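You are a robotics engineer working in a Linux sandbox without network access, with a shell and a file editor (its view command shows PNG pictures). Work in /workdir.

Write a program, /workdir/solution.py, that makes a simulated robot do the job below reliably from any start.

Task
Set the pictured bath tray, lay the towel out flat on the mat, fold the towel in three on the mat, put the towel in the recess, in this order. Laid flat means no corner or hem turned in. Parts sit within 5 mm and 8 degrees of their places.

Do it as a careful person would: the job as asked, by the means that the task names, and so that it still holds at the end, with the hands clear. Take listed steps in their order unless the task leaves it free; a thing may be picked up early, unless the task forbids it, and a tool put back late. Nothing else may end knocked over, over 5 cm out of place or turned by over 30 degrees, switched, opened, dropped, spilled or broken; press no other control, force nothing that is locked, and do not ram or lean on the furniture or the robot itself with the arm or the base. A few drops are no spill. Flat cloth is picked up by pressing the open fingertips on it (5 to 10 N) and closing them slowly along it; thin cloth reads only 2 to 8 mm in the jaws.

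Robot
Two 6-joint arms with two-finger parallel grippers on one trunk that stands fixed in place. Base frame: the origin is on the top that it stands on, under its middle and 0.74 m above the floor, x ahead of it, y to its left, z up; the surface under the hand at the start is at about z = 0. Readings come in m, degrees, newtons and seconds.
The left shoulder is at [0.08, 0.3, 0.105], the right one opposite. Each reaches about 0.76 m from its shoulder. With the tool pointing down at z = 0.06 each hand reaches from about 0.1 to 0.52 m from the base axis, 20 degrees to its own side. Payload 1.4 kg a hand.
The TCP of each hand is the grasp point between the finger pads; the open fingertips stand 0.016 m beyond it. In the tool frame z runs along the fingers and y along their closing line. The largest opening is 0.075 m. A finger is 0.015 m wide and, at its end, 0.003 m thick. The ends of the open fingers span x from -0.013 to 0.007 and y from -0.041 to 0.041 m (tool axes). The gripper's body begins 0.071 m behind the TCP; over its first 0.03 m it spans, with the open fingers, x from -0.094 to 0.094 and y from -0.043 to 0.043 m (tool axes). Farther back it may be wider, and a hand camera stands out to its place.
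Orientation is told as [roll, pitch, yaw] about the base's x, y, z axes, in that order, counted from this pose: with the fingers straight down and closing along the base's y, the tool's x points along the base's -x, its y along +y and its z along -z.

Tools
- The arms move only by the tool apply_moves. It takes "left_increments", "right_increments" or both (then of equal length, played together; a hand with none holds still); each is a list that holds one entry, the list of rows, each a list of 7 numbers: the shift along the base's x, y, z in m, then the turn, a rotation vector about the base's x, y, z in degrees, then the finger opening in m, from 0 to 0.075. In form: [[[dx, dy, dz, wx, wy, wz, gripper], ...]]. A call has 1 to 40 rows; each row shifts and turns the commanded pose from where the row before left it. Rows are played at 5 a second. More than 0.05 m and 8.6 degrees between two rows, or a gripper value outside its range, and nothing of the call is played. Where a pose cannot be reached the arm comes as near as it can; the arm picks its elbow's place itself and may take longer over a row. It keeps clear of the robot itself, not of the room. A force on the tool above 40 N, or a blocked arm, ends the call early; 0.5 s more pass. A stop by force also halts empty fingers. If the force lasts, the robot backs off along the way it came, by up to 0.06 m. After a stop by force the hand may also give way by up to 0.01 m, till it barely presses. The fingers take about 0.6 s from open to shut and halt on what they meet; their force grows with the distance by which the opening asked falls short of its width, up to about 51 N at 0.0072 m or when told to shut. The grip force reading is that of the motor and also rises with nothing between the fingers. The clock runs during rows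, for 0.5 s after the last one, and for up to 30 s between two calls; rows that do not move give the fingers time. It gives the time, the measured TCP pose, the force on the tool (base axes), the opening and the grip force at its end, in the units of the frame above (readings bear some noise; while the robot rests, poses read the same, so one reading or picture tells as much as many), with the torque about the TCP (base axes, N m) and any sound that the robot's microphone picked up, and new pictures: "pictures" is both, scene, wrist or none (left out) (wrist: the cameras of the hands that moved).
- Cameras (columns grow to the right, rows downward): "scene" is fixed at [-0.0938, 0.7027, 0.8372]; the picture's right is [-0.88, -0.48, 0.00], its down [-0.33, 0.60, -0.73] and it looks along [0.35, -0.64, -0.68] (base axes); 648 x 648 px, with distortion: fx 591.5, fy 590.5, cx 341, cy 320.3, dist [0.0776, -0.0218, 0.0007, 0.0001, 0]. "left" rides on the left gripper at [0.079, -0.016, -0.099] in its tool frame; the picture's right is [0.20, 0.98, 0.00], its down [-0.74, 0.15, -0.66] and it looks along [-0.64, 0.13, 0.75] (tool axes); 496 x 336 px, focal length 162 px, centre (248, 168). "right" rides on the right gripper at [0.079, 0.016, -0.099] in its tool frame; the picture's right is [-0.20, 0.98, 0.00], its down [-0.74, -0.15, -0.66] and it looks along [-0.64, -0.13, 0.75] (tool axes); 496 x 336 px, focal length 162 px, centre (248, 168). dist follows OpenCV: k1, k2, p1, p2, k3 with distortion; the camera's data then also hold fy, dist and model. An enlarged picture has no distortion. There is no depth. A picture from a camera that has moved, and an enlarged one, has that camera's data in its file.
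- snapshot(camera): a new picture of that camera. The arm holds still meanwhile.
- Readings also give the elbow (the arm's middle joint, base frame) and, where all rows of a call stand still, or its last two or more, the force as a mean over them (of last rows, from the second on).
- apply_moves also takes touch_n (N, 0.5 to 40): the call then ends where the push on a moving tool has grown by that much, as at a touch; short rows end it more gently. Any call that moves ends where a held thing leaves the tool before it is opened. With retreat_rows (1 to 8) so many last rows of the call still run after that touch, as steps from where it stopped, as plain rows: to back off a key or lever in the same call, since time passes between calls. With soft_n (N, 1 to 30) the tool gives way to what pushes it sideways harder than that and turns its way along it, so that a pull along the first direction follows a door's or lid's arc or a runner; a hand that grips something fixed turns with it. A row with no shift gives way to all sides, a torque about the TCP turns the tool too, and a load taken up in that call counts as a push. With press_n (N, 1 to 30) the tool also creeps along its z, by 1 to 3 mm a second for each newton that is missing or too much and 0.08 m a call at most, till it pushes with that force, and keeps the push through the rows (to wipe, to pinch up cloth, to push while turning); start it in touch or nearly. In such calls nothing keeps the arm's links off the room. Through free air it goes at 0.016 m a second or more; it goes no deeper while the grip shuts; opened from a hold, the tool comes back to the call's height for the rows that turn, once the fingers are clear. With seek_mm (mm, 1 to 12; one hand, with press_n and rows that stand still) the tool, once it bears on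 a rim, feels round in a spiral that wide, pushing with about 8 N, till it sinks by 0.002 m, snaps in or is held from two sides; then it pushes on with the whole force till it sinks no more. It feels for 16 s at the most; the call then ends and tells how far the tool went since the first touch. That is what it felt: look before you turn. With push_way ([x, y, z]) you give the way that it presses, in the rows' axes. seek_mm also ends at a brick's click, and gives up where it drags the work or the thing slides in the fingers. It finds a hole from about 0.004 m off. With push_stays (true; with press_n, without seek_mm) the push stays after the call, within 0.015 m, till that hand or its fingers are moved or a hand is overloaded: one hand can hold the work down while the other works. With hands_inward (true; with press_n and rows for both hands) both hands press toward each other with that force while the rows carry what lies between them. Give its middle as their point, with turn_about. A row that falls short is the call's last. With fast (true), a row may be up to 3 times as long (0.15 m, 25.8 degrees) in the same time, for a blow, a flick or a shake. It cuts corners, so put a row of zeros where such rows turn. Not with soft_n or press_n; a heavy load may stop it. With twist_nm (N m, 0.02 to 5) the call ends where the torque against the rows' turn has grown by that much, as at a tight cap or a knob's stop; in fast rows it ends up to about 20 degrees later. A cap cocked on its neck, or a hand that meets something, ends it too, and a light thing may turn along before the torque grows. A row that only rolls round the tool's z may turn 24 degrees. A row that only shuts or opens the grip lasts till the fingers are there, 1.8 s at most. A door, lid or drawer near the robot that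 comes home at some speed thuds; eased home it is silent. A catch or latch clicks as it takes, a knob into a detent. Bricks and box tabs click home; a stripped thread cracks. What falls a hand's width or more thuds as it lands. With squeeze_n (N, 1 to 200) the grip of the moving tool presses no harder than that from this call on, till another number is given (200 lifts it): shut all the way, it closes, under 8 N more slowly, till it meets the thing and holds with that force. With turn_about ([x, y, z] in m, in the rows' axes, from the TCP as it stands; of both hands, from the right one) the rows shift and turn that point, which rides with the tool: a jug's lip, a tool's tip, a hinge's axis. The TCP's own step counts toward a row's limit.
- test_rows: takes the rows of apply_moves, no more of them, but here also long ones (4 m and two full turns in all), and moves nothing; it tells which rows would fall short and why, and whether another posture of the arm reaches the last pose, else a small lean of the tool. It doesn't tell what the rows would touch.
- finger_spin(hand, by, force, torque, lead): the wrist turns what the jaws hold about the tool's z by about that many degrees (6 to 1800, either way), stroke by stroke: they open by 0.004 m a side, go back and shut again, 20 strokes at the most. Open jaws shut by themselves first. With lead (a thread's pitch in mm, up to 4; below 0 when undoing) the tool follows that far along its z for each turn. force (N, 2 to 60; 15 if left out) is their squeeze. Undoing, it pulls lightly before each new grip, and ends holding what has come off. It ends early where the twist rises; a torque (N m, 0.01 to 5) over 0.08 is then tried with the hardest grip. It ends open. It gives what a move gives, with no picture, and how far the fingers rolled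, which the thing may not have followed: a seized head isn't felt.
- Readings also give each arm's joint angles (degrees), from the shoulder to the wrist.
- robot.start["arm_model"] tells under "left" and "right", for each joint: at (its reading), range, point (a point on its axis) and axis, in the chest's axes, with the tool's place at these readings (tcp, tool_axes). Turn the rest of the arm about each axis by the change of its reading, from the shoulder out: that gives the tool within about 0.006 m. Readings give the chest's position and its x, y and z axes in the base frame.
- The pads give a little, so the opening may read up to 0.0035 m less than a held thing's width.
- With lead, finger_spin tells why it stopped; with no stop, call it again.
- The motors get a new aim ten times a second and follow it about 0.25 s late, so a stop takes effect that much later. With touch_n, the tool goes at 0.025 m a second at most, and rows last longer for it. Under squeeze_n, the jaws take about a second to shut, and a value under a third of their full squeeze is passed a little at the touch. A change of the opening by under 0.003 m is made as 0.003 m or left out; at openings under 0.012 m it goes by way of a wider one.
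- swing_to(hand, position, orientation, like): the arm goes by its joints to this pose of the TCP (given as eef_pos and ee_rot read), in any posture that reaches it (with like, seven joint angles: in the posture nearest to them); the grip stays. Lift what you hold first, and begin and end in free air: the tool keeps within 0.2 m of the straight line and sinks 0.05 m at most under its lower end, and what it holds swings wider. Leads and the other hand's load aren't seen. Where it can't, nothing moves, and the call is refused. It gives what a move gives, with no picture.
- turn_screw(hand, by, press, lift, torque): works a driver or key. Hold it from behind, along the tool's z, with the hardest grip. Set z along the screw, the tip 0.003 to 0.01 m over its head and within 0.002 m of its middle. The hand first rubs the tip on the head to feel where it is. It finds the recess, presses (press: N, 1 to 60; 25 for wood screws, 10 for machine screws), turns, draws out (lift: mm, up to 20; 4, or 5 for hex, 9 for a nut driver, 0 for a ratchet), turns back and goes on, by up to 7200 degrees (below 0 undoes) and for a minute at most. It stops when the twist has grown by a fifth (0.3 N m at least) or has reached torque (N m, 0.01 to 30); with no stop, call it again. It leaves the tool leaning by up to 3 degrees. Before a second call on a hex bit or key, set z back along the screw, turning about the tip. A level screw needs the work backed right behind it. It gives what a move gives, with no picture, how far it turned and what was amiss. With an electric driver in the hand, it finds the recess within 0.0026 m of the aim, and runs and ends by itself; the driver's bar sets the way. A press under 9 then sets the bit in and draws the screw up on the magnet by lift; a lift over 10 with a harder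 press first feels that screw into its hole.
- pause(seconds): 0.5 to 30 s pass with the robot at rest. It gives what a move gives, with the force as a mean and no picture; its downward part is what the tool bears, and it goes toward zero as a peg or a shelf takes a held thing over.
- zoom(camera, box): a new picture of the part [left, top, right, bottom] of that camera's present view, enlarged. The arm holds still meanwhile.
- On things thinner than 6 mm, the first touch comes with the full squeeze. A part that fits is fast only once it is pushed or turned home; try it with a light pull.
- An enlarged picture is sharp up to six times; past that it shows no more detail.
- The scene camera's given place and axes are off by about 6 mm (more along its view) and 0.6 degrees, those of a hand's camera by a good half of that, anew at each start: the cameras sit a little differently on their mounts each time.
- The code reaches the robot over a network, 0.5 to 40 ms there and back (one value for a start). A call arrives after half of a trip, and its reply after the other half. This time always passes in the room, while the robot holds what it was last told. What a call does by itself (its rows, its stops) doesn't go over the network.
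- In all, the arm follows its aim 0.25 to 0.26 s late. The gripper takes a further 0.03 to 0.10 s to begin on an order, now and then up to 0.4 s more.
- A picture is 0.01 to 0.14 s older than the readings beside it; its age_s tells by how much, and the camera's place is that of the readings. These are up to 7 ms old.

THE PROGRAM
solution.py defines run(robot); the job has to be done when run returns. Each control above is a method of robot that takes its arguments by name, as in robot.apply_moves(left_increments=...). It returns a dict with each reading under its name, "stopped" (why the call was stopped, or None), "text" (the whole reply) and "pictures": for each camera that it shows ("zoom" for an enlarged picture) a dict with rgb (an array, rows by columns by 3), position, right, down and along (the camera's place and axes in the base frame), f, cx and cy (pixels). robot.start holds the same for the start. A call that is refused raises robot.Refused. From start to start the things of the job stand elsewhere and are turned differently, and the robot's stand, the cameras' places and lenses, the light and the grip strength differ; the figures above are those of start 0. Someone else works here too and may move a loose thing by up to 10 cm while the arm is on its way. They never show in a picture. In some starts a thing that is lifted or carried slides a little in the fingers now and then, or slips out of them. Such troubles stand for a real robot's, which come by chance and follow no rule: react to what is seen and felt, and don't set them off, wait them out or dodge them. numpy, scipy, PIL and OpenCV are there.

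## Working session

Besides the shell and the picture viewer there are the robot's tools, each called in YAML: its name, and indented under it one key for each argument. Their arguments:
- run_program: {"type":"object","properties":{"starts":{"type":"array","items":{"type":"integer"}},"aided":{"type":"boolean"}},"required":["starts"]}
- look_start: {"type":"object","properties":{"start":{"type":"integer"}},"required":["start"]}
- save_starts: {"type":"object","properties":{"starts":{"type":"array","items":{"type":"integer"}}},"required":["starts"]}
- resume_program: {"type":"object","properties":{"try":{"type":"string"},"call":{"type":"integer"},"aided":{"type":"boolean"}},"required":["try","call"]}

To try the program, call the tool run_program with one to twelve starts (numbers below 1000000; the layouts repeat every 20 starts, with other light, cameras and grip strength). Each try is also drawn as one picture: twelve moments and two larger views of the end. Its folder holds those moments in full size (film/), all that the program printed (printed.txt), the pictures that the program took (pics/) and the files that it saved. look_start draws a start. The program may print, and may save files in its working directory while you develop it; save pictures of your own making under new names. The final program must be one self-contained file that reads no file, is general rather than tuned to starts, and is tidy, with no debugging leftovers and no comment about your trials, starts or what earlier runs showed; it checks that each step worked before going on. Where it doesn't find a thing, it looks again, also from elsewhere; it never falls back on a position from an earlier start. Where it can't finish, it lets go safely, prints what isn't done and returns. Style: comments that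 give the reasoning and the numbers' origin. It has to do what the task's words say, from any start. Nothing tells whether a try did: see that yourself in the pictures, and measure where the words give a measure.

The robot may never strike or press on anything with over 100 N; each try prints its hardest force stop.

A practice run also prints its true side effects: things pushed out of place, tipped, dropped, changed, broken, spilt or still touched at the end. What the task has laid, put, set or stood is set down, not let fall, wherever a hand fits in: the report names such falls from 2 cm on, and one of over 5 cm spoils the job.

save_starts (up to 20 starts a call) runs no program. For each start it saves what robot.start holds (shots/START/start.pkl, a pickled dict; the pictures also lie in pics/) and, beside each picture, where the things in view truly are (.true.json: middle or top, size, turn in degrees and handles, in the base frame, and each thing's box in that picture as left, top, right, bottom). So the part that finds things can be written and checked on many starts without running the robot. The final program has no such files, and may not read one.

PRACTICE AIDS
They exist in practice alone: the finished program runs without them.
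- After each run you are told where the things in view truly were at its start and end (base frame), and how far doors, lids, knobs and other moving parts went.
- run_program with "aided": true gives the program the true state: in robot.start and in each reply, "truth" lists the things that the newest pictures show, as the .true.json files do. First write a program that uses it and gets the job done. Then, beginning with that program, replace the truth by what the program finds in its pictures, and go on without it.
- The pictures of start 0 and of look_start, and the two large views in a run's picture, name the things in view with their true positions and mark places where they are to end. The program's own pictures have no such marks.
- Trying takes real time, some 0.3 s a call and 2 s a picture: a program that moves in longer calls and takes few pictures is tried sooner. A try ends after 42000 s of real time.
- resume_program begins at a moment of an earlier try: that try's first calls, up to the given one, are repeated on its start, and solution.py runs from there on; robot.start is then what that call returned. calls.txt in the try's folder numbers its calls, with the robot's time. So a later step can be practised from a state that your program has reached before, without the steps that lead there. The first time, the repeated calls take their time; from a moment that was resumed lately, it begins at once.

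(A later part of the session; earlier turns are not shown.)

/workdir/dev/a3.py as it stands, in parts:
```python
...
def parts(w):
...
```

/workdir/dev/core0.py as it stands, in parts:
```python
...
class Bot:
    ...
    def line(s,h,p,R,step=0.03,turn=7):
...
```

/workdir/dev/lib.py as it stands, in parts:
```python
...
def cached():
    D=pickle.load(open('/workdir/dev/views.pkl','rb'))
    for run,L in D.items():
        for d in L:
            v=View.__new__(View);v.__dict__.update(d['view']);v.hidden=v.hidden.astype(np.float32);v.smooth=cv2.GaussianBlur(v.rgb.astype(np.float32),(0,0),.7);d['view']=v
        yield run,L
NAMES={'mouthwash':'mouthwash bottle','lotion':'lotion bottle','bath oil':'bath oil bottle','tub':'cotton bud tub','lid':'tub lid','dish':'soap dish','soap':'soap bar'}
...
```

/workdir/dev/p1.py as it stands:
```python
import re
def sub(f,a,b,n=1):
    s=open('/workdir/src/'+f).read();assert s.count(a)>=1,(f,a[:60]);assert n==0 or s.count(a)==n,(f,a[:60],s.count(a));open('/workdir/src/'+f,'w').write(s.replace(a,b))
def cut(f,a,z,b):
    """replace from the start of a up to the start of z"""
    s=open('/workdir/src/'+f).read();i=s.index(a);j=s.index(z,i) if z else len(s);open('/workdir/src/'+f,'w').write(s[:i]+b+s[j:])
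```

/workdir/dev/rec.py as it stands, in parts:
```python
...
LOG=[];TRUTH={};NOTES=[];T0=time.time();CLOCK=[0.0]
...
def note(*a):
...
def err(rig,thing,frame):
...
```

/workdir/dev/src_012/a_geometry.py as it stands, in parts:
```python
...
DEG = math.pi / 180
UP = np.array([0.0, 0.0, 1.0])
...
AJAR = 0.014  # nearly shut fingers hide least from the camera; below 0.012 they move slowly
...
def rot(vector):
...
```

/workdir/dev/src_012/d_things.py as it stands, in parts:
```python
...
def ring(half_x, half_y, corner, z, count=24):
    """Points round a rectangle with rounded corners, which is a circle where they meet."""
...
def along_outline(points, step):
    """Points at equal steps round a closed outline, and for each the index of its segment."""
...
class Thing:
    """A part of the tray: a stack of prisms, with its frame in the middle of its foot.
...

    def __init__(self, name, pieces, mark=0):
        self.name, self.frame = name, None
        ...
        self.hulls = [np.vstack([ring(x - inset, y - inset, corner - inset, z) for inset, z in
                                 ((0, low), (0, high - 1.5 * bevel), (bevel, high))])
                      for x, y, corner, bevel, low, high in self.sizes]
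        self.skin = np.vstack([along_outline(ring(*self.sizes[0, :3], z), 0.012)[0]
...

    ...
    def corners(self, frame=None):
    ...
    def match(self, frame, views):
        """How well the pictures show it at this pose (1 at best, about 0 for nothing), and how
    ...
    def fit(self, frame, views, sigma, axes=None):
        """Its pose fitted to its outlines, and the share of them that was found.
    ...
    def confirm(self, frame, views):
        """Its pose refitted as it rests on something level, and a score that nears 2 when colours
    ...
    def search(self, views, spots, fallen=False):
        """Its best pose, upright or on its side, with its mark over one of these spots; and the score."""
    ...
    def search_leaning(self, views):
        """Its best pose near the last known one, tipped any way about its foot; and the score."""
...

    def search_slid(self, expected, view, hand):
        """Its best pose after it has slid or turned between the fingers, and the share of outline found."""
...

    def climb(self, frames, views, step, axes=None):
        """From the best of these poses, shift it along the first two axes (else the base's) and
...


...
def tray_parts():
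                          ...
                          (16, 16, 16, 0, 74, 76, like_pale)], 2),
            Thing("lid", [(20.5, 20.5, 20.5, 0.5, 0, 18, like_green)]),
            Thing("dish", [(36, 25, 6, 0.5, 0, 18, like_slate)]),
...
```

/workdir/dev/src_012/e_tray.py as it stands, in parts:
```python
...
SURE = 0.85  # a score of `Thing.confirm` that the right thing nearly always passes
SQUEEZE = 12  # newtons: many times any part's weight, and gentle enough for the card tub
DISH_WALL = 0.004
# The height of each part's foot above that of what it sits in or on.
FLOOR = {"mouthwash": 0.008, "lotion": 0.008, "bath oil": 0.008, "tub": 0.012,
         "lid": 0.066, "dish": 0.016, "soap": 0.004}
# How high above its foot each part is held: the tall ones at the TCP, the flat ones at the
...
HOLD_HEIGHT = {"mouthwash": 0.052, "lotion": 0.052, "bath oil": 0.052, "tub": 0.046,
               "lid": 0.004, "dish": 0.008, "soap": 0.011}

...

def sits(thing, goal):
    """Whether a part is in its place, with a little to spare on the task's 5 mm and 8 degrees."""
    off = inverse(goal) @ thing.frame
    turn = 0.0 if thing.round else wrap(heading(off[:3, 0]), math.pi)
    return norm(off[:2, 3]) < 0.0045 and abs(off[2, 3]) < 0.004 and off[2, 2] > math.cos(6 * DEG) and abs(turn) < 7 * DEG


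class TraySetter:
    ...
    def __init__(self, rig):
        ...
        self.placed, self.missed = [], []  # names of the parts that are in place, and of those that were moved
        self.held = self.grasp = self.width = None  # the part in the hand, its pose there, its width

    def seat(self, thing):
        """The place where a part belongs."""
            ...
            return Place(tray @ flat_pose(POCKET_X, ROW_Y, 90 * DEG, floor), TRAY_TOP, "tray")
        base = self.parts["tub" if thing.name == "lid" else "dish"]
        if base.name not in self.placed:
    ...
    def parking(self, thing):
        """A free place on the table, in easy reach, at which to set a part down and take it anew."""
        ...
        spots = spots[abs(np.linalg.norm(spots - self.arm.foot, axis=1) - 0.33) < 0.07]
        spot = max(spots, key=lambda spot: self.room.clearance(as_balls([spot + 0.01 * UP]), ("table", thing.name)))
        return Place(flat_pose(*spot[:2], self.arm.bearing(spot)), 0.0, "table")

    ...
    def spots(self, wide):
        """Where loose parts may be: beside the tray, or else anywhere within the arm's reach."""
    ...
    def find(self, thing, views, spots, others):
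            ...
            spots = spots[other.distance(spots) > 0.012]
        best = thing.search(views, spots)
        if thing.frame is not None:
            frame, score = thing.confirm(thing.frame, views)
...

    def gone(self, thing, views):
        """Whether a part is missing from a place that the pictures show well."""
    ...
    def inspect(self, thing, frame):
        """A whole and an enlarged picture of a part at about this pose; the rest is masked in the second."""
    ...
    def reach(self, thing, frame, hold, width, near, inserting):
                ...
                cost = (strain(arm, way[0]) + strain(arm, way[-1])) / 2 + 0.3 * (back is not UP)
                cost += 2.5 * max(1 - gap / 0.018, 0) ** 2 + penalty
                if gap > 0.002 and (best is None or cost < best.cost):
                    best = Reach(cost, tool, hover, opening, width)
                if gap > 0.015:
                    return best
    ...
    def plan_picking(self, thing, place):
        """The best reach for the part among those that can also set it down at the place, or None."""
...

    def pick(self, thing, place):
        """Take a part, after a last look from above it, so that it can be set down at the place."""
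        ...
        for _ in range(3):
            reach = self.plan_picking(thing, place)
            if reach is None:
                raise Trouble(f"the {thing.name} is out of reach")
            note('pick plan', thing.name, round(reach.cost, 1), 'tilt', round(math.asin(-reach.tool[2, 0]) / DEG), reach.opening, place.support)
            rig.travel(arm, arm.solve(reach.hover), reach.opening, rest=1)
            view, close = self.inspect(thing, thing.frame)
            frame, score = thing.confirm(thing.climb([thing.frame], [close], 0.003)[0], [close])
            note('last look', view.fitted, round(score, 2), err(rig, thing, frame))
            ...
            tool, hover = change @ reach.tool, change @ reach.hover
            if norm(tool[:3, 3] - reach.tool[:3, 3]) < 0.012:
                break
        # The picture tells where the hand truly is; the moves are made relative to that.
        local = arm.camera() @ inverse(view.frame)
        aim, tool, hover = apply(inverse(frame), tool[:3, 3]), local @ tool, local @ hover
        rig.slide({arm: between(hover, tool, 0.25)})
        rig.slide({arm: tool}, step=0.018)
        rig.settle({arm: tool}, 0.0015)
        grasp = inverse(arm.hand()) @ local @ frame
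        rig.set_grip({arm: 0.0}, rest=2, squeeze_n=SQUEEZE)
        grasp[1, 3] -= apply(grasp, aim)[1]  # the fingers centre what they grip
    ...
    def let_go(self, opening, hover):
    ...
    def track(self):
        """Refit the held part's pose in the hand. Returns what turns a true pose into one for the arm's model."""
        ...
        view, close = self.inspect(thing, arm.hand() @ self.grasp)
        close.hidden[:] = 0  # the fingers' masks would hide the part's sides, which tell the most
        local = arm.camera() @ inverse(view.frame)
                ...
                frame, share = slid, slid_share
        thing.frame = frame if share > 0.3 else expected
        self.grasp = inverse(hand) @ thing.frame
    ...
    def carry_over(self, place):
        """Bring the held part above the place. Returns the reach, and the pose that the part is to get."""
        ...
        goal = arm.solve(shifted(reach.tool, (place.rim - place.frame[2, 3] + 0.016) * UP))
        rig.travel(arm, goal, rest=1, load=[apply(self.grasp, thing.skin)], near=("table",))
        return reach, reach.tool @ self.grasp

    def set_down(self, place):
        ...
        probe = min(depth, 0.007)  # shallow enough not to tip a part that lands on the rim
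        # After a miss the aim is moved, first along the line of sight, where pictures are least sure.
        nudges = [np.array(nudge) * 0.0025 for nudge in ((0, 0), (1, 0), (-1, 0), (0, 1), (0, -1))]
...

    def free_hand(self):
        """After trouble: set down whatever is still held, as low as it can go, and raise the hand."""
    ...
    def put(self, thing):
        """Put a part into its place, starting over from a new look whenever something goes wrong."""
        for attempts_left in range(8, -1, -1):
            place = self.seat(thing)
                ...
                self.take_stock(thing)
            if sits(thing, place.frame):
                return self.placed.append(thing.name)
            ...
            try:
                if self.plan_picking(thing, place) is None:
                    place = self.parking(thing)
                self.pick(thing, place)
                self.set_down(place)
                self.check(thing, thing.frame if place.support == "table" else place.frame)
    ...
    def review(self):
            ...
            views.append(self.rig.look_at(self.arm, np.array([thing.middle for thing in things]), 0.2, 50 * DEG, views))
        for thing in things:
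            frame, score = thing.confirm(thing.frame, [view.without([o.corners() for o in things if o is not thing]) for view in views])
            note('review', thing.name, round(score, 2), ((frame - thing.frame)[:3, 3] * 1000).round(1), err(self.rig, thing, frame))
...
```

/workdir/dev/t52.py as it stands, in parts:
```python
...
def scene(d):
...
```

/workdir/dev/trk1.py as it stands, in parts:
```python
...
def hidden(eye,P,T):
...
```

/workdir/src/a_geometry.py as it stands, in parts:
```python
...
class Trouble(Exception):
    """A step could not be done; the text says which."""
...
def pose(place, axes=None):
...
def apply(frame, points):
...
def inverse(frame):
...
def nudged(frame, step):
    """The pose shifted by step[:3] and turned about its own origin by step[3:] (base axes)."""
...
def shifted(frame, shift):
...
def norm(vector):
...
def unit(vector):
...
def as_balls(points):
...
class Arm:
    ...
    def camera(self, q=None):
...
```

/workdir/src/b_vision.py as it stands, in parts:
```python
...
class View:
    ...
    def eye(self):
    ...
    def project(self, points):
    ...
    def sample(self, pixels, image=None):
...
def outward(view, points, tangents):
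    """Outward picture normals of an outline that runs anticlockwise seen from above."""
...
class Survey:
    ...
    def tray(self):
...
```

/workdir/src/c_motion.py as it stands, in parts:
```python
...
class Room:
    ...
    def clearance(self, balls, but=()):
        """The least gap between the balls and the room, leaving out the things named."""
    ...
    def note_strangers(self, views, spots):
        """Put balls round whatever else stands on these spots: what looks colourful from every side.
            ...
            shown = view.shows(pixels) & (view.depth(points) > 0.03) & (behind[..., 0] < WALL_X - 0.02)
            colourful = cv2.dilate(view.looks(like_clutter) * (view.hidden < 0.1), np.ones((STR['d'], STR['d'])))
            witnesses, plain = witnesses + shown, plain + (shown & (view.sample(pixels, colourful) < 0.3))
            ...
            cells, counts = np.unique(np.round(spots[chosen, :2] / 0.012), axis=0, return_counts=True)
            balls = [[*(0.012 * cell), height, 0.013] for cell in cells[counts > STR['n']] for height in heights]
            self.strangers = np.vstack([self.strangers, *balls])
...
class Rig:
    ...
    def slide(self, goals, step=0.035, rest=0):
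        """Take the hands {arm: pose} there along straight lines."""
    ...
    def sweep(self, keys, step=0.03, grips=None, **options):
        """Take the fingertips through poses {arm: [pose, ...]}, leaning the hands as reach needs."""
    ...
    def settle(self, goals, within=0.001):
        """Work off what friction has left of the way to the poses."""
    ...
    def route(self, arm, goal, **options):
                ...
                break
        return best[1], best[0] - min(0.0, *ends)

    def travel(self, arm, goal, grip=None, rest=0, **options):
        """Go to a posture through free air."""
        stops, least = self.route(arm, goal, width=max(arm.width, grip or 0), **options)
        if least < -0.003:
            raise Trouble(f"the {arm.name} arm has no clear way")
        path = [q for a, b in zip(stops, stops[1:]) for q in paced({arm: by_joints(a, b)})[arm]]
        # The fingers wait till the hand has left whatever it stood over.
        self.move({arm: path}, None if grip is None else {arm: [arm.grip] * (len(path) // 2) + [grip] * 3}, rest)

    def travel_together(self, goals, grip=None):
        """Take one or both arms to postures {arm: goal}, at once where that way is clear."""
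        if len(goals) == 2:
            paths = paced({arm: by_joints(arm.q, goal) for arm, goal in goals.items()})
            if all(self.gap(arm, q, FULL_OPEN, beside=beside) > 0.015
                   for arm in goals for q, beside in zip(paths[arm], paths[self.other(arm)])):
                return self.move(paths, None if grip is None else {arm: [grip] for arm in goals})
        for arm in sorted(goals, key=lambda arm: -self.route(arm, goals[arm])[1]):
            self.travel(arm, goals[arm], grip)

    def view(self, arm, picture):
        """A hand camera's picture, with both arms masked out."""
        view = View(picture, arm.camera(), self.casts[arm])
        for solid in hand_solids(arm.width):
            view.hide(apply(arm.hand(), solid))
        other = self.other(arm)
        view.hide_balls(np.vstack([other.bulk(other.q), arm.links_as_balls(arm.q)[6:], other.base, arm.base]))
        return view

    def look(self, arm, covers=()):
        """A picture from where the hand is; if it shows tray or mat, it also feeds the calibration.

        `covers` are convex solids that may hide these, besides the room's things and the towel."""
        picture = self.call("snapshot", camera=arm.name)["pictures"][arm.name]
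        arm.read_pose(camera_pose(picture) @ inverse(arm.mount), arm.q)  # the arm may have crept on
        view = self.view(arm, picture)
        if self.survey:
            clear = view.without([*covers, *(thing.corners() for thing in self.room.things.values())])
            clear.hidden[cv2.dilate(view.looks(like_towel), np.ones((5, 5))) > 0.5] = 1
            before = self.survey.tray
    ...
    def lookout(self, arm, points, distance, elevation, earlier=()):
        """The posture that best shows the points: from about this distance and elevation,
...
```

```bash
cd /workdir; cat > /tmp/e2.py <<'EOF'
import sys;sys.path.insert(0,'/workdir/dev')
from p1 import *
C='c_motion.py'
sub(C,"np.ones((STR['d'], STR['d']))","np.ones((5, 5))");sub(C,"STR['n']","2")
D='d_things.py'
sub(D,'''    def __init__(self, name, pieces, mark=0):''','''    def __init__(self, name, pieces, mark=0, foot_bevel=0.0):''')
sub(D,'''                                 ((0, low), (0, high - 1.5 * bevel), (bevel, high))])
                      for x, y, corner, bevel, low, high in self.sizes]''','''                                 ((under, low), (0, low + 1.5 * under), (0, high - 1.5 * bevel), (bevel, high))])
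                      for x, y, corner, bevel, low, high in self.sizes for under in [foot_bevel / 1000 * (low == 0)]]''')
cut(D,"    def search_slid(","    def climb(",'')
sub(D,'''        return best


def bottle(''','''        return best

    # -- in enlarged pictures

    def refind(self, view):
        """Its pose and score where it rests, close to the last known place."""
        return self.confirm(self.climb([self.frame], [view], 0.003)[0], [view])

    def refind_held(self, expected, view, hand):
        """Its pose in the fingers, and the share of its outline that was found.

        Between flat pads it can only slide along them and turn about the closing line."""
        view.hidden[:] = 0  # the fingers' masks would hide its sides, which tell the most
        axes, pivot = hand[:3, :3][:, [0, 2, 1]], hand[:3, 3]
        frame, share = self.fit(expected, [view], [0.0015, 0.0015, 0.002, DEG, DEG, 1.5 * DEG], axes)
        if share > 0.62:
            return frame, share
        along, across = expected[:3, 2], np.cross(expected[:3, 2], axes[:, 2])
        frames = [pose(pivot, rot(turn * DEG * axes[:, 2])) @ pose(z * along + x * across - pivot) @ expected
                  for turn in range(-48, 49, 6) for z in np.arange(-0.016, 0.009, 0.004) for x in (-0.005, 0, 0.005)]
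        frames = sorted(frames, key=lambda frame: -self.match(frame, [view])[0])[:7]
        fits = [self.fit(frame, [view], [0.002] * 3 + [DEG, DEG, 3 * DEG], axes) for frame in frames]
        slid = max(fits, key=lambda fit: fit[1] + 0.5 * self.match(fit[0], [view])[0])
        return slid if slid[1] > share + 0.13 else (frame, share)

    def refind_set(self, goal, views):
        """Its pose and score after it was let go at the goal; lying askew must fit clearly better."""
        fits = [self.fit(goal, views, [0.0015, 0.0015, 0.002, 1.5 * DEG, 1.5 * DEG, 3 * DEG]),
                self.fit(self.frame, views, [0.003, 0.003, 0.004, 5 * DEG, 5 * DEG, 5 * DEG])]
        frame, share = fits[fits[1][1] > fits[0][1] + 0.13]
        return frame, share + self.match(frame, views)[0]


class Drab(Thing):
    """A part whose colour is too like that of shadows and fingers: close up, its creases are traced.

    Each crease is a level ring (half length, half width, corner radius, height in mm), the normal
    (outward, upward) of the face that has to be in sight for it to show, and a weight."""

    def __init__(self, name, pieces, creases):
        super().__init__(name, pieces)
        rows = []
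        for sizes, (out, up), weight in creases:
            points = along_outline(ring(*np.divide(sizes, 1000), 48), 0.004)[0]
            tangents = np.array([unit(way) for way in np.roll(points, -1, axis=0) - np.roll(points, 1, axis=0)])
            rows.append(np.column_stack([points - self.height / 2 * UP, tangents,
                                         out * np.cross(tangents, UP) + up * UP, np.full(len(points), weight)]))
        self.creases = np.vstack(rows)

    def trace(self, frame, views, sigma, axes=None):
        """As `fit`, but a global search within three sigma, since the creases lie close side by side."""
        axes, middle = np.eye(3) if axes is None else axes, frame @ pose(self.height / 2 * UP)
        points, tangents, normals = (self.creases[:, k:k + 3] @ frame[:3, :3].T for k in (0, 3, 6))
        maps, expected = [view.creases() for view in views], []
        for view in views:
            u, v = outward(view, points + middle[:3, 3], tangents).T
            expected.append(np.column_stack([u * u - v * v, 2 * u * v]) * self.creases[:, 9:])

        def steps_of(x):
            return (x.T * sigma) @ np.kron(np.eye(2), axes.T)

        def cost(x):
            steps = steps_of(x)
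            turns = Rotation.from_rotvec(steps[:, 3:]).as_matrix().transpose(0, 2, 1)
            placed = points @ turns + (middle[:3, 3] + steps[:, :3])[:, None]
            evidence = [np.sum(view.sample(view.project(placed), creases) * ways, axis=2)
                        * (np.sum((normals @ turns) * (view.eye - placed), axis=2) > 0)
                        for view, creases, ways in zip(views, maps, expected)]
            return 0.002 * np.sum(x * x, axis=0) - np.mean(evidence, axis=(0, 2))

        best = differential_evolution(cost, [(-3, 3)] * 6, strategy="randtobest1bin", maxiter=40, recombination=0.9,
                                      init=np.random.default_rng(0).normal(size=(240, 6)), seed=0, tol=0,
                                      polish=False, vectorized=True, updating="deferred")
        # Creases that all show give about 0.22.
        return nudged(middle, steps_of(best.x)) @ pose(-self.height / 2 * UP), -best.fun / 0.22

    def refind(self, view):
        frame, share = max((self.trace(frame, [view], [0.004, 0.004, 0.001, 0.003, 0.003, 5 * DEG])
                            for frame in (self.frame, self.climb([self.frame], [view], 0.003)[0])), key=lambda fit: fit[1])
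        return frame, 2 * share

    def refind_held(self, expected, view, hand):
        swing = 12 if self.round else 6  # a round side turns more easily between flat pads
        return self.trace(expected, [view], np.r_[0.003, 0.003, 0.0015, np.radians([1.5, 1.5, swing])],
                          hand[:3, :3][:, [0, 2, 1]])

    def refind_set(self, goal, views):
        tilt = 10 if self.round else 4  # how far the lid may hang on the tub, or the dish on the pocket's rim
        frame, share = self.trace(goal, views, np.r_[0.003, 0.003, 0.002, np.radians([tilt, tilt, 3])])
        return frame, 2 * share


def bottle(''')
cut(D,'''            Thing("lid",''',None,'''            Drab("lid", [(20.5, 20.5, 20.5, 0.5, 0, 18, like_green)],
                 [((20.3, 20.3, 20.3, 17.6), (0, 1), 1), ((20.4, 20.4, 20.4, 0), (1, 0), 0.3)]),
            Drab("dish", [(36, 25, 7.5, 0.5, 0, 18, like_slate)],
                 [((35.7, 24.7, 7.3, 17.4), (0, 1), 1), ((31.5, 21.45, 2, 18), (0, 1), 1),
                  ((29.8, 19.75, 0.5, 16), (-1, 1), 1), ((29.8, 19.75, 0.5, 11.3), (-1, -0.15), 1),
                  ((36, 25, 7.5, 0), (1, 0), 0.3)]),
            Thing("soap", [(27.5, 17.5, 4.5, 2.4, 0, 21, like_soap)], foot_bevel=2.4)]
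''')
E='e_tray.py'
sub(E,'''SQUEEZE = 12  # newtons: many times any part's weight, and gentle enough for the card tub
''','''# Newtons. 12 is many times any part's weight, and gentle enough for the card tub; the long dish
# needs more, or it swings between the fingertips.
SQUEEZE = collections.defaultdict(lambda: 12, dish=25)
''')
sub(E,'"dish": 0.016, "soap": 0.004}','"dish": 0.017, "soap": 0.0115}\nRESTS_ON = {"lid": "tub", "soap": "dish"}')
sub(E,'"dish": 0.008, "soap": 0.011}','"dish": 0.009, "soap": 0.011}')
sub(E,'self.parts["tub" if thing.name == "lid" else "dish"]','self.parts[RESTS_ON[thing.name]]')
sub(E,'''        self.held = self.grasp = self.width = None  # the part in the hand, its pose there, its width
''','''        self.held = self.grasp = self.width = None  # the part in the hand, its pose there, its width
        self.tried = []  # the hand's axes at the earlier picks of the present part
''')
sub(E,'''        spot = max(spots, key=lambda spot: self.room.clearance(as_balls([spot + 0.01 * UP]), ("table", thing.name)))
''','''
        def worth(spot):  # 8 cm of room are enough; beyond that, near the tray is better
            room = self.room.clearance(as_balls([spot + 0.01 * UP]), ("table", thing.name))
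            return min(room, 0.08) - 0.05 * norm(spot - self.rig.survey.tray[:3, 3])

        spot = max(spots, key=worth)
''')
cut(E,"        best = thing.search(views, spots)\n","    def gone(",'''        best = (None, -math.inf) if thing.frame is None else thing.confirm(thing.frame, views)
        if best[1] < SURE + 0.4:
            upright = thing.search(views, spots)
            if upright[1] > best[1] + 0.3 * (best[1] > SURE):
                best = upright
        # The more poses are tried, the better some other thing fits, so these need a higher score.
        if best[1] < SURE:
            frame, score = thing.search(views, spots, fallen=True)
            best = max(best, (frame, score - 0.25), key=lambda entry: entry[1])
        if best[1] < SURE and thing.frame is not None:
            frame, score = thing.search_leaning(views)
            best = max(best, (frame, score - 0.1), key=lambda entry: entry[1])
        return best

''')
sub(E,'''                cost += 2.5 * max(1 - gap / 0.018, 0) ** 2 + penalty
''','''                cost += 2.5 * max(1 - gap / 0.018, 0) ** 2 + penalty
                if not inserting:  # a hold that has not worked is unlikely to work again
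                    cost += 0.5 * sum(norm(axes - tool[:3, :3]) < 0.25 for axes in self.tried)
''')
cut(E,"    def pick(self, thing, place):","            note('pick plan'",'''    def pick(self, thing, place, reach):
        """Take a part, after a last look from above it, so that it can be set down at the place."""
        rig, arm = self.rig, self.arm
        for looks_left in (2, 1, 0):
            if reach is None:
                raise Trouble(f"the {thing.name} is out of reach")
''')
sub(E,"thing.confirm(thing.climb([thing.frame], [close], 0.003)[0], [close])","thing.refind(close)")
sub(E,'''            if norm(tool[:3, 3] - reach.tool[:3, 3]) < 0.012:
                break
''','''            if norm(tool[:3, 3] - reach.tool[:3, 3]) < 0.012 or not looks_left:
                break
            reach = self.plan_picking(thing, place)
        self.tried.append(reach.tool[:3, :3])
''')
sub(E,"squeeze_n=SQUEEZE)","squeeze_n=SQUEEZE[thing.name])")
cut(E,"        close.hidden[:] = 0","        thing.frame = frame if share",'''        local = arm.camera() @ inverse(view.frame)
        hand = inverse(local) @ arm.hand()
        expected = hand @ self.grasp
        frame, share = thing.refind_held(expected, close, hand)
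        note('held', view.fitted, round(share, 2), 'at', (frame[:3, 3] * 1000).round(1), 'moved', ((frame - expected)[:3, 3] * 1000).round(1), err(self.rig, thing, frame))
''')
sub(E,'''        rig.travel(arm, goal, rest=1, load=[apply(self.grasp, thing.skin)], near=("table",))
''','''        load = apply(self.grasp, thing.skin)
        if self.room.clearance(as_balls(apply(arm.hand(), load))) < 0.006:  # it would drag along what it is in
            rig.sweep({arm: [shifted(arm.hand(), 0.03 * UP)]}, step=0.015)
        rig.travel(arm, goal, rest=1, load=[load], near=("table",))
''')
cut(E,"        # After a miss the aim is moved","    def free_hand(",'''        # A miss is first put down to the arm's drift on the way down. After that the aim is
        # moved, first along the line of sight, where pictures are least sure.
        nudges = [np.array(nudge) * 0.002 for nudge in ((0, 0), (0, 0), (1, 0), (-1, 0), (0, 1), (0, -1))]
        reach, local, aimed, drift = None, self.track(), 0, np.zeros(3)
        for _ in range(24):
            if reach is None or norm((goal @ inverse(self.grasp) - reach.tool)[:3]) > 0.2:  # it has turned in the hand
                reach, goal = self.carry_over(place)
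                local, aimed = self.track(), 0
                continue
            sight = unit((goal[:3, 3] - arm.camera()[:3, 3]) * [1, 1, 0])
            aim, grasp = shifted(goal, nudges[0] @ [sight, np.cross(UP, sight)]), self.grasp
            tool = local @ shifted(aim, -drift) @ inverse(grasp)
            over = shifted(tool, (depth + 0.003) * UP)
            if norm((arm.hand() - over)[:3, 3]) > 0.003 and aimed < 3:
                rig.slide({arm: over}, step=0.01)
                rig.settle({arm: over}, 0.0012)
                local, aimed = self.track(), aimed + 1
                continue
            rig.slide({arm: shifted(tool, (depth - probe) * UP)}, step=0.005, rest=1)
            local = self.track()
            note('probe', ((thing.frame[:3, 3] - goal[:3, 3]) * 1000).round(1), round((arm.hand() - tool)[2, 3] * 1000, 1), depth - probe, 'drift', (drift * 1000).round(1), LOG[-3][2].get('right_ft_force'))
            if thing.frame[2, 3] < place.rim - probe + 0.004 and thing.frame[2, 2] > math.cos(7 * DEG):
                rig.slide({arm: shifted(arm.hand(), (goal[2, 3] - thing.frame[2, 3] - 0.001) * UP)}, step=0.005, rest=1)
                note('down', round((arm.hand() - tool)[2, 3] * 1000, 1), LOG[-1][2].get('right_ft_force'))
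                thing.frame = inverse(local) @ arm.hand() @ self.grasp
                return self.let_go(reach.opening, shifted(arm.hand(), (reach.hover - reach.tool)[:3, 3]))
            drift = np.clip(drift + 0.8 * (inverse(local) @ arm.hand() @ grasp - aim)[:3, 3] * [1, 1, 0], -0.004, 0.004)
            rig.slide({arm: shifted(arm.hand(), 0.016 * UP)}, step=0.01)
            local, aimed, nudges = self.track(), 0, nudges[1:]
            if not nudges:
                break
        raise Trouble(f"the {thing.name} does not go into its place")

    def check(self, thing, goal):
        """Measure where a part has come to rest, from more sides before it counts as misplaced or lost."""
        rig, views, closes = self.rig, [], []
        self.room.things[thing.name] = thing
        for count in range(3):
            if count:
                rig.travel(self.arm, rig.lookout(self.arm, thing.corners()[::9], 0.16, 50 * DEG, views), AJAR, rest=1)
            view, close = self.inspect(thing, goal)
            views, closes = views + [view], closes + [close]
            frame, score = thing.refind_set(goal, closes)
            note('CHECK', thing.name, count, view.fitted, round(score, 2), ((frame[:3, 3] - goal[:3, 3]) * 1000).round(1), err(self.rig, thing, frame), TRUTH.get(NAMES[thing.name], {}).get('centre'))
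            if score > 0.7 * SURE and sits(thing, goal, frame):
                break
        if score <= 0.7 * SURE:
            raise Trouble(f"the {thing.name} is not where it was set down")
        thing.frame = frame

''')
sub(E,"def sits(thing, goal):","def sits(thing, goal, frame):");sub(E,"inverse(goal) @ thing.frame\n","inverse(goal) @ frame\n")
sub(E,"sits(thing, place.frame):","sits(thing, place.frame, thing.frame):")
sub(E,'''        for attempts_left in range(8, -1, -1):''','''        self.tried = []
        for attempts_left in range(6, -1, -1):''')
sub(E,'''                if self.plan_picking(thing, place) is None:
                    place = self.parking(thing)
                self.pick(thing, place)
''','''                reach = self.plan_picking(thing, place)
                if reach is None:
                    place = self.parking(thing)
                    reach = self.plan_picking(thing, place)
                self.pick(thing, place, reach)
''')
cut(E,"        for thing in things:\n            frame, score = thing.confirm(thing.frame, [view",None,'''        for thing in reversed(things):  # a part that still bears its lid or soap is there too, if half hidden
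            if not any(RESTS_ON.get(name) == thing.name for name in self.placed) and self.gone(thing, views):
                note('GONE', thing.name)
                self.placed.remove(thing.name)
                del self.room.things[thing.name]
''')
EOF
python3 /tmp/e2.py; cd dev; cat > t54.py <<'EOF'
from t52 import *
import lib
for d in D:
    rig,s,V=scene(d);out=[]
    for mode in (0,1):
        if mode: rig.room.note_strangers(V,s.spots(wide=True))
        things=dict(rig.room.things);frames={n:t.frame for n,t in s.parts.items()};s.placed=[];row=[];t0=time.time()
        for th in s.parts.values():
            p=s.seat(th);r=s.plan_picking(th,p);row.append('  -' if r is None else '%.1f'%r.cost)
            th.frame=p.frame;s.placed.append(th.name)
        for n,t in s.parts.items(): t.frame=frames[n]
        out.append(' '.join(row)+' %2.0fs'%(time.time()-t0))
    print(d['run'].ljust(12),' | '.join(out),flush=True)
EOF
timeout 560 python3 t54.py
```

```text
012_start0   0.1 0.0 0.0 0.0 0.0 0.1 0.2  6s | 0.1 0.2 0.0 0.0 0.0 0.1 0.2 10s
012_start1   0.0 0.2 0.0 0.2 0.1 0.0 0.2  8s | 0.1 0.6 0.0 0.2 0.1 0.0 0.3 11s
012_start2   0.0 0.2 0.0 0.0 0.0   - 0.0  5s | 0.0 0.2 0.2 0.0 0.0   - 0.0  9s
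012_start3   0.1 0.3 0.0 0.0 0.0 0.0 0.1  6s | 0.1 0.3 0.0 0.0 0.0 0.0 0.1  6s
012_start4   1.0 0.0 0.0 0.0 0.0 0.2 0.0  6s | 1.0 0.6 0.1 0.0 0.2 0.2 0.0 14s
012_start5   0.1 0.0 0.1 0.0 0.0 0.3 0.1  6s | 0.1 0.4 0.1 0.3 0.0 0.3 0.1 17s
012_start6   0.0 0.5 0.0 0.2 0.0 0.1 0.1  6s | 0.0 0.5 0.2 0.2 0.2 0.1 0.1 11s
012_start7   0.1 0.0 0.0 0.1 0.1 0.0 0.0  3s | 0.2 0.0 0.0 0.1 0.1 0.0 0.0  5s
012_start8   0.0 0.0 0.0 0.2 0.1 0.7 0.1  5s | 0.0 0.0 0.0 0.2 0.1 0.7 0.1  5s
012_start9   0.2 0.2 0.0 0.2 0.0 0.0 0.1  9s | 0.2 0.2 0.0 0.2 0.0 0.0 0.1 10s
012_start10  0.0 0.0 0.0 0.0 0.0 0.6 0.1  5s | 0.0 0.0 0.1 0.0 0.0 1.4 0.1  5s
012_start11  0.0 0.2 0.4 0.0 0.1 0.7 0.0  8s | 0.0 0.2 0.4 0.0 0.1 0.7 0.0  8s
009_start0   0.1 0.0 0.0 0.0 0.0 0.1 0.2  5s | 0.1 0.0 0.0 0.0 0.0 0.1 0.2  9s
009_start1   0.0 0.2 0.0 0.2 0.1 0.0 0.2  8s | 0.1 0.6 0.0 0.2 0.1 0.0 0.3 12s
009_start3   0.1 0.3 0.0 0.0 0.0 0.0 0.1  6s | 0.1 0.3 0.0 0.0 0.0 0.0 0.1  6s
009_start5   0.1 0.0 0.1 0.0 0.0 0.3 0.1  6s | 0.1 0.3 0.1 0.6 0.0 0.3 0.1 12s
009_start6   0.0 0.5 0.0 0.2 0.0 0.1 0.1  6s | 0.0 0.5 0.2 0.2 0.2 0.1 0.2 13s
009_start11  0.0 0.2 0.4 0.0 0.1 0.7 0.0  8s | 0.0 0.2 0.4 0.0 0.1 0.7 0.0  8s
```

```bash
cd /workdir; cat src/f_towel.py | head -330
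```

```text
# ---------------------------------------------------------------- seeing the towel

TOWEL = 0.295  # its side, as measured on the mat
CLOTH = 0.004  # its thickness

# A corner of the outline: its place, its number along the outline, its angle, the ways of
# the two edges that leave it, and how likely it is a corner of the towel itself.
Corner = collections.namedtuple("Corner", "place index angle edges trust")


class Outline:
    """The towel's outline at height z, from pictures taken from above."""

    CELL, STEP = 0.001, 0.002  # the sizes of the map's cells and of the steps along the outline

    def __init__(self, looks, mat, z):
        """`looks` are pairs of a whole picture and an enlargement of it."""
        self.z, grid = z, table_grid((0.0, 0.8), (-0.4, 0.85), self.CELL) + z * UP
        on_strip = apply(inverse(mat), grid)[..., 0] < -MAT_HALF - 0.005
        blue = np.full(grid.shape[:2], np.nan)
        for views in looks:
            seen = np.full(grid.shape[:2], np.nan)
            for view in views:
                pixels = view.project(grid)
                shown = view.shows(pixels)
                towel, light = (view.sample(pixels, view.looks(look)) for look in (like_towel, lightness))
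                # The strip that the robot stands on is as blue as the towel, but darker by a third or more.
                sure = light[shown & ~on_strip & (towel > 0.5)]
                towel *= ~on_strip | (light > (np.median(sure) if len(sure) else 0.0) - 0.22)
                seen = np.where(shown, towel, seen)
            blue = np.fmin(blue, seen)  # what stands up spreads in each picture, but to different sides
        mask = cv2.morphologyEx((blue > 0.5).astype(np.uint8), cv2.MORPH_OPEN, np.ones((3, 3)))
        mask = cv2.morphologyEx(mask, cv2.MORPH_CLOSE, np.ones((5, 5)))
        patches = cv2.connectedComponents(mask)[1]
        largest = np.bincount(patches[~on_strip & (mask > 0)], minlength=1).argmax()
        contours, _ = cv2.findContours(mask * (patches == largest), cv2.RETR_EXTERNAL, cv2.CHAIN_APPROX_NONE)
        contour = max(contours, key=cv2.contourArea, default=np.zeros((1, 1, 2), np.int32))
        self.area = cv2.contourArea(contour) * self.CELL ** 2
        self.found = self.area > 0.003
        if self.found:
            columns, rows = contour[:, 0].T
            unseen = cv2.dilate(np.isnan(blue).astype(np.uint8), np.ones((7, 7)))
            self.cut = grid[rows, columns][unseen[rows, columns] > 0] * [1, 1, 0]  # where only the sight of it ends
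            self.whole = len(self.cut) < 10
            points = ndimage.gaussian_filter1d(grid[rows, columns] * [1, 1, 0], 1.5, axis=0, mode="wrap")
            anticlockwise = np.cross(points, np.roll(points, -1, axis=0))[:, 2].sum() > 0
            self.points = along_outline(points if anticlockwise else points[::-1], self.STEP)[0]
            moments = cv2.moments(contour)
            self.middle = grid[round(moments["m01"] / moments["m00"]), round(moments["m10"] / moments["m00"])] * [1, 1, 0]
            self.fit_box(heading(mat[:3, 0]))

    def fit_box(self, yaw):
        """The smallest rectangle round it, with its x axis nearest to this heading."""
        turn = wrap(cv2.minAreaRect((1000 * self.points[:, :2]).astype(np.float32))[2] * DEG - yaw, 90 * DEG)
        local = self.points @ rot((yaw + turn) * UP)
        low, high = local.min(axis=0), local.max(axis=0)
        self.box = flat_pose(0, 0, yaw + turn) @ pose((low + high) / 2)
        self.size = (high - low)[:2]
        self.fill = self.area / self.size.prod()
        self.quad = {signs: self.square_corner(signs) for signs in itertools.product((-1, 1), repeat=2)}
        self.blunt = cdist(list(self.quad.values()), self.points).min(axis=1).max()  # a corner turned in shows here
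        self.shortest = min(norm(self.quad[x, y] - self.quad[-y, x]) for x, y in self.quad)  # and a wrinkled hem here

    def square_corner(self, signs):
        """Where the two edges meet that run toward a corner of the box, each fitted from 1.5 to 6 cm off."""
        local = apply(inverse(self.box), self.points)[:, :2] * signs
        tip = local[local.sum(axis=1).argmax()]
        lines = []
        for axis in (0, 1):
            back, aside = (tip - local)[:, 1 - axis], abs(tip - local)[:, axis]
            edge = local[(back > 0.015) & (back < 0.06) & (aside < 0.012 + 0.5 * back)]
            lines.append(np.polyfit(edge[:, 1 - axis], edge[:, axis], 1) if len(edge) > 5 else (0, tip[axis]))
        (a, b), (c, d) = lines
        return apply(self.box, [*(np.linalg.solve([[1, -a], [-c, 1]], [b, d]) * signs), 0])

    def stretch(self, first, count):
        """So many steps of the outline from a point on; backward if negative."""
        return self.points[(first + np.sign(count) * np.arange(abs(count) + 1)) % len(self.points)]

    def corners(self):
        """Where the outline turns outward by more than 50 degrees within 2 cm."""
        back, ahead = (np.roll(self.points, k, axis=0) - self.points for k in (10, -10))
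        angles = (np.arctan2(back[:, 1], back[:, 0]) - np.arctan2(ahead[:, 1], ahead[:, 0])) % (2 * math.pi)
        corners = []
        for k in np.flatnonzero((angles == ndimage.minimum_filter1d(angles, 21, mode="wrap")) & (angles < 130 * DEG)):
            sides = [self.stretch(k, count) for count in (25, -25)]
            edges = [unit(side[17] - side[3]) for side in sides]
            angle = math.acos(edges[0] @ edges[1])
            # A real corner is square with straight hems where it lies flat, and pointed where it curls.
            square = math.exp(-((angle / DEG - 87) / 16) ** 2 - (max(map(bow, sides)) / 0.005) ** 2)
            trust = max(square, np.interp(angle / DEG, (60, 95, 125), (0.65, 0.45, 0.15)))
            seen = cdist([self.points[k]], self.cut).min(initial=1) > 0.006
            corners.append(Corner(self.points[k], k, angle, edges, trust if seen else 0.1))
        return corners

    def hem(self, one, other):
        """The shorter stretch of outline between two corners."""
        return self.stretch(one.index, round(wrap(other.index - one.index, len(self.points))))

    def hem_corner(self, signs):
        """A corner of a towel that lies about square."""
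        place = self.quad[signs]
        edges = [unit(self.quad[other] - place) for other in ((-signs[0], signs[1]), (signs[0], -signs[1]))]
        return Corner(place, None, 90 * DEG, edges, 1.0)

    def agrees(self, view):
        """Whether a picture shows the towel's edge about where the outline has it; deep shade hides much of it."""
        inward = np.cross(UP, np.gradient(self.points, axis=0)) / self.STEP
        inner, outer = (view.project(self.points + side * 0.01 * inward + self.z * UP) for side in (1, -1))
        shown = view.shows(inner) & view.shows(outer) & (view.depth(self.points) > 0.05)
        inside, outside = (view.sample(pixels, view.looks(like_towel))[shown] > 0.5 for pixels in (inner, outer))
        return shown.sum() < 60 or np.mean(inside & ~outside) > 0.25


def bow(points):
    """How far a line of points strays from the straight line between its ends."""
    return abs(np.cross(unit(points[-1] - points[0]), points - points[0])[:, 2]).max()


# ---------------------------------------------------------------- pinching the towel

PINCH = 0.034  # the opening from which the fingers gather a ridge of cloth
RIDGE = 0.006  # what that ridge then reads
DOWN = [0, 0, -1]
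# Out of the cameras' way, with the hands above all that stands on the table (degrees).
REST = {"left": (-35, -15, 90, 80, 90, 0), "right": (0, -15, 90, 80, 90, 0)}

# A way to pinch: its cost, the spot between the fingertips, the heading of the closing line,
# the opening, and how steeply the closing line rises along its heading.
Pinch = collections.namedtuple("Pinch", "cost spot closing opening slope", defaults=[0.0])


def corner_pinches(corner, toward, opening):
    """Ways to pinch a corner, the hem toward this place being the one that is to be held.

    Flat cloth buckles best when the fingers close along a hem; a curled point is gripped across."""
    hem, side = sorted(corner.edges, key=lambda edge: -edge @ (toward - corner.place))
    if corner.angle < 68 * DEG:
        middle = unit(hem + side)
        spot = corner.place + np.clip(0.012 / math.tan(corner.angle / 2), 0.022, 0.036) * opening / PINCH * middle
        return [Pinch(0.0, spot, heading(middle) + 90 * DEG, opening), Pinch(0.9, spot, heading(middle), opening)]
    return [Pinch(cost, corner.place + (opening / 2 + 0.005) * along + 0.015 * other, heading(along), opening)
            for cost, along, other in ((0.0, hem, side), (0.5, side, hem))]


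def yaw_of(tool):
    """The yaw of a tool whose closing line is about level."""
    return heading(tool[:3, 1]) - 90 * DEG


def upright(tool, z, shift=0.0):
    """The tool with its fingers straight down, and their tips shifted and at this height."""
    return tips_at((tips_of(tool) + shift) * [1, 1, 0] + z * UP, tool_axes(yaw_of(tool)))


class ClothHands:
    """Both hands' ways of looking at cloth, pinching it, carrying it and letting it go.

    A plan is {arm: (pose, pinch)}. A stage is {arm: pose}, and stages are passed in their order."""

    def __init__(self, rig):
        self.rig, self.mat = rig, rig.survey.mat
        self.arms = self.left, self.right = rig.arms
        self.sides = {self.left: 1, self.right: -1}
        self.expected = apply(self.mat, [0, 2 * MAT_HALF, 0])  # where to look first: beside the mat
        self.misses, self.doubted = 0, False
        self.last, self.failed = [], []  # the poses of the last pinch, and of those that led to trouble

    @property
    def opening(self):
        """After a miss, every other pinch gathers more cloth."""
        return PINCH if self.misses % 2 == 0 else 0.048

    def rest(self, arm):
        return np.radians(REST[arm.name])

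    def floor(self, place):
        """The height of what the cloth lies on at a place."""
        local = apply(inverse(self.rig.survey.tray), place)[:2]
        if (abs(local - [0, RECESS_Y]) < RECESS_HALF - 0.012).all():
            return RECESS_FLOOR
        return TRAY_TOP if (abs(local) < TRAY_HALF + 0.012).all() else 0.0

    def look(self, z=CLOTH):
        """The towel's outline. It looks again from other sides while a part is hidden, and elsewhere if it sees none."""
        rig, arm = self.rig, self.left
        places = [apply(self.mat, place) for place in ([0, 0, 0], [0, 0.45, 0], [0, -0.25, 0], [-0.15, 0.2, 0], [0.1, 0.6, 0])]
        covers = [apply(rig.survey.tray, CARD), *(thing.corners() for thing in rig.room.things.values())]
        if abs(self.right.q - self.rest(self.right)).max() > 3 * DEG:
            rig.travel(self.right, self.rest(self.right))
        looks = []
        for _ in range(10):
            rim = rectangle((0, 0), (0.17, 0.17), 0.0, 0.085, 0.0)[:, :3]
            view = rig.look_at(arm, self.expected + rim, 0.42, 85 * DEG, [view for view, _ in looks])
            looks.append([each.without(covers) for each in (view, rig.look_closer(arm, view, self.expected + 1.15 * rim))])
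            outline = Outline(looks, rig.survey.mat, z)
            if outline.found:
                self.expected = outline.middle
                if outline.whole or len(looks) == 3:
                    note('TOWEL', view.fitted, len(looks), outline.whole, round(outline.area / TOWEL ** 2, 3), 'size', outline.size, 'fill', round(outline.fill, 3), 'blunt', round(outline.blunt, 4), 'short', round(outline.shortest, 3), 'at', outline.box[:2, 3], round(heading(outline.box[:3, 0]) / DEG), towel_truth(rig))
                    return outline
            elif places:
                self.expected, looks = places.pop(0), []
        raise Trouble("the towel was not found")

    # -- planning

    def pinch_poses(self, arm, pinches):
        """(cost, pose, pinch) for the ways in which an arm can do these pinches, the cheapest first.

        Both fingertips must bear on the table, so the hand leans only about its closing line."""
        options = []
        for pinch, side, off in itertools.product(pinches, (-90, 90), (0, -12, 12, -24, 24)):
            for tilt in sorted(range(-44, 45, 4), key=abs):
                axes = tool_axes(pinch.closing + (side + off) * DEG, tilt * DEG)
                axes = rot(pinch.slope * level(pinch.closing - 90 * DEG)) @ axes
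                tool = pose(pinch.spot + self.floor(pinch.spot) * UP - axes @ bearing_edge(tilt * DEG), axes)
                low, high = (arm.solve(shifted(tool, z * UP), 5 * DEG) for z in (-0.01, 0.03))
                if low is not None and high is not None and min(arm.own_gap(low), arm.own_gap(high)) > 0.003:
                    if self.rig.gap(arm, high, pinch.opening, beside=self.rest(self.rig.other(arm))) > 0.003:
                        repeats = sum(norm((tool - old)[:3] * [1, 1, 1, 10]) < 0.4 for old in self.failed)
                        cost = pinch.cost + abs(off) / 30 + (tilt / 35) ** 2 + strain(arm, low) / 2 + repeats
                        options.append((cost, tool, pinch))
                    break
        return sorted(options, key=lambda option: option[0])

    def clear(self, stages):
        """Whether the arms reach all these stages, and keep clear of the room and of each other there."""
        for stage in stages:
            postures = {arm: leaning(arm, tool) for arm, tool in stage.items()}
            if any(q is None for q in postures.values()):
                return False
            for arm, q in postures.items():
                other = self.rig.other(arm)
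                near = ("table", "tray") if self.floor(tips_of(stage[arm])) else ("table",)
                if self.rig.gap(arm, q, PINCH, beside=postures.get(other, self.rest(other)), near=near) < 0:
                    return False
        return True

    def plan(self, pinches, judge):
        """The cheapest way for the hands to do one of their pinches {arm: pinches} and go on from there.

        judge(tools) gives the cost of going on, and its stages. Returns cost and plan, or infinity and None."""
        ranked = []
        for options in itertools.product(*(self.pinch_poses(arm, pinches[arm])[:12] for arm in pinches)):
            tools = {arm: option[1] for arm, option in zip(pinches, options)}
            cost, later = judge(tools)
            hovers = {arm: shifted(tool, 0.1 * UP) for arm, tool in tools.items()}
            ranked.append((cost + sum(option[0] for option in options), options, [tools, hovers, *later[::-1]]))
        for cost, options, stages in sorted(ranked, key=lambda entry: entry[0])[:40]:
            if self.clear(stages):
                return cost, {arm: option[1:] for arm, option in zip(pinches, options)}
        return math.inf, None

    # -- doing

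    @staticmethod
    def giving_way(tools, gathered):
        """How far each of two hands has to shift as it closes, so that its inner finger stays put."""
        middle = np.mean([tips_of(tool) for tool in tools.values()], axis=0)
        return {arm: gathered[arm] / 2 * (unit(middle - tips_of(tool)) @ tool[:3, 1]) * tool[:3, 1]
                for arm, tool in tools.items()}

    def stroke(self, shifts, widths, **options):
        """Work the fingers through these openings {arm: five of them} while the hands shift."""
        paths = {arm: [straight(arm, shifted(arm.hand(), shift))(share) for share in np.linspace(0.2, 1, 5)]
                 for arm, shift in shifts.items()}
        self.rig.move({arm: [q for q in path if q is not None] for arm, path in paths.items()}, widths, **options)

    def pinch(self, plan, outline):
        """Pinch up the cloth as planned. Returns the hands' poses."""
        rig, tools = self.rig, {arm: tool for arm, (tool, _) in plan.items()}
        self.last = list(tools.values())
        note('pinch', {a.name: (p.spot[:2], round(yaw_of(T) / DEG), round(math.acos(-T[2, 2]) / DEG), p.cost, p.opening) for a, (T, p) in plan.items()})
        rig.travel_together({arm: leaning(arm, shifted(tools[arm], 0.1 * UP)) if arm in plan else self.rest(arm)
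                             for arm in self.arms})
        rig.set_grip({arm: pinch.opening for arm, (_, pinch) in plan.items()})
        # A fresh overview has just confirmed a towel that was doubted, so it is not doubted twice running.
        self.doubted = not any([outline.agrees(rig.look(arm)) for arm in plan]) and not self.doubted
        if self.doubted:
            self.last = []
            raise Trouble("the towel is no longer where it was")
        rig.sweep({arm: [shifted(tool, 0.03 * UP)] for arm, tool in tools.items()})
        low = {arm: shifted(tool, (outline.z + 0.007) * UP) for arm, tool in tools.items()}
        rig.slide(low)
        rig.settle(low, 0.002)
        rig.move({arm: [] for arm in plan}, rest=9, press_n=7, push_way=DOWN)
        state(rig, 'pressed')
        self.stroke(self.giving_way(tools, {arm: pinch.opening - RIDGE for arm, (_, pinch) in plan.items()}),
                    {arm: np.linspace(0.8, 0, 5) * pinch.opening for arm, (_, pinch) in plan.items()},
                    squeeze_n=200, press_n=7, push_way=DOWN)
        state(rig, 'shut')
        self.check_hold(plan)
        return {arm: tips_at(tips_of(arm.hand()), tool[:3, :3]) for arm, tool in tools.items()}

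    def check_hold(self, arms):
        if min(arm.width for arm in arms) < 0.0015:
            self.misses += 1
            raise Trouble("the fingers have no hold on the towel")

    def haul(self, stages, step=0.025):
        """Pass the stages with the cloth in the fingers."""
        self.rig.sweep({arm: [stage[arm] for stage in stages] for arm in stages[0]}, step)
        self.check_hold(stages[0])

    def release(self, plan, stage, smooth=False):
        """Let go at this stage, giving the cloth back the room that the pinch took, and rise.

        To smooth it, the fingers bear on it lightly as they open, which undoes the pinch's ridge."""
        rig, press = self.rig, {"press_n": 4, "push_way": DOWN} if smooth else {}
        rig.settle({arm: arm.hand(leaning(arm, tool)) for arm, tool in stage.items()}, 0.002)
        if smooth:
            rig.move({arm: [] for arm in plan}, rest=4, **press)
        state(rig, 'down')
        widths = {arm: np.linspace(RIDGE, pinch.opening + 0.005 * smooth, 6)[1:] for arm, (_, pinch) in plan.items()}
        self.stroke(self.giving_way({arm: arm.hand() for arm in plan}, {arm: RIDGE - widths[arm][-1] for arm in plan}),
                    widths, **press)
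        state(rig, 'released')
        self.rise(plan)

    def rise(self, arms):
        self.rig.sweep({arm: [shifted(arm.hand(), (z - tips_of(arm.hand())[2]) * UP) for z in (0.06, 0.12)] for arm in arms})

    def recover(self, trouble):
        print(f"Trying again: {trouble}.")
        note('TROUBLE', trouble)
        self.failed, self.last = self.failed[-6:] + self.last, []
        self.let_go()
```

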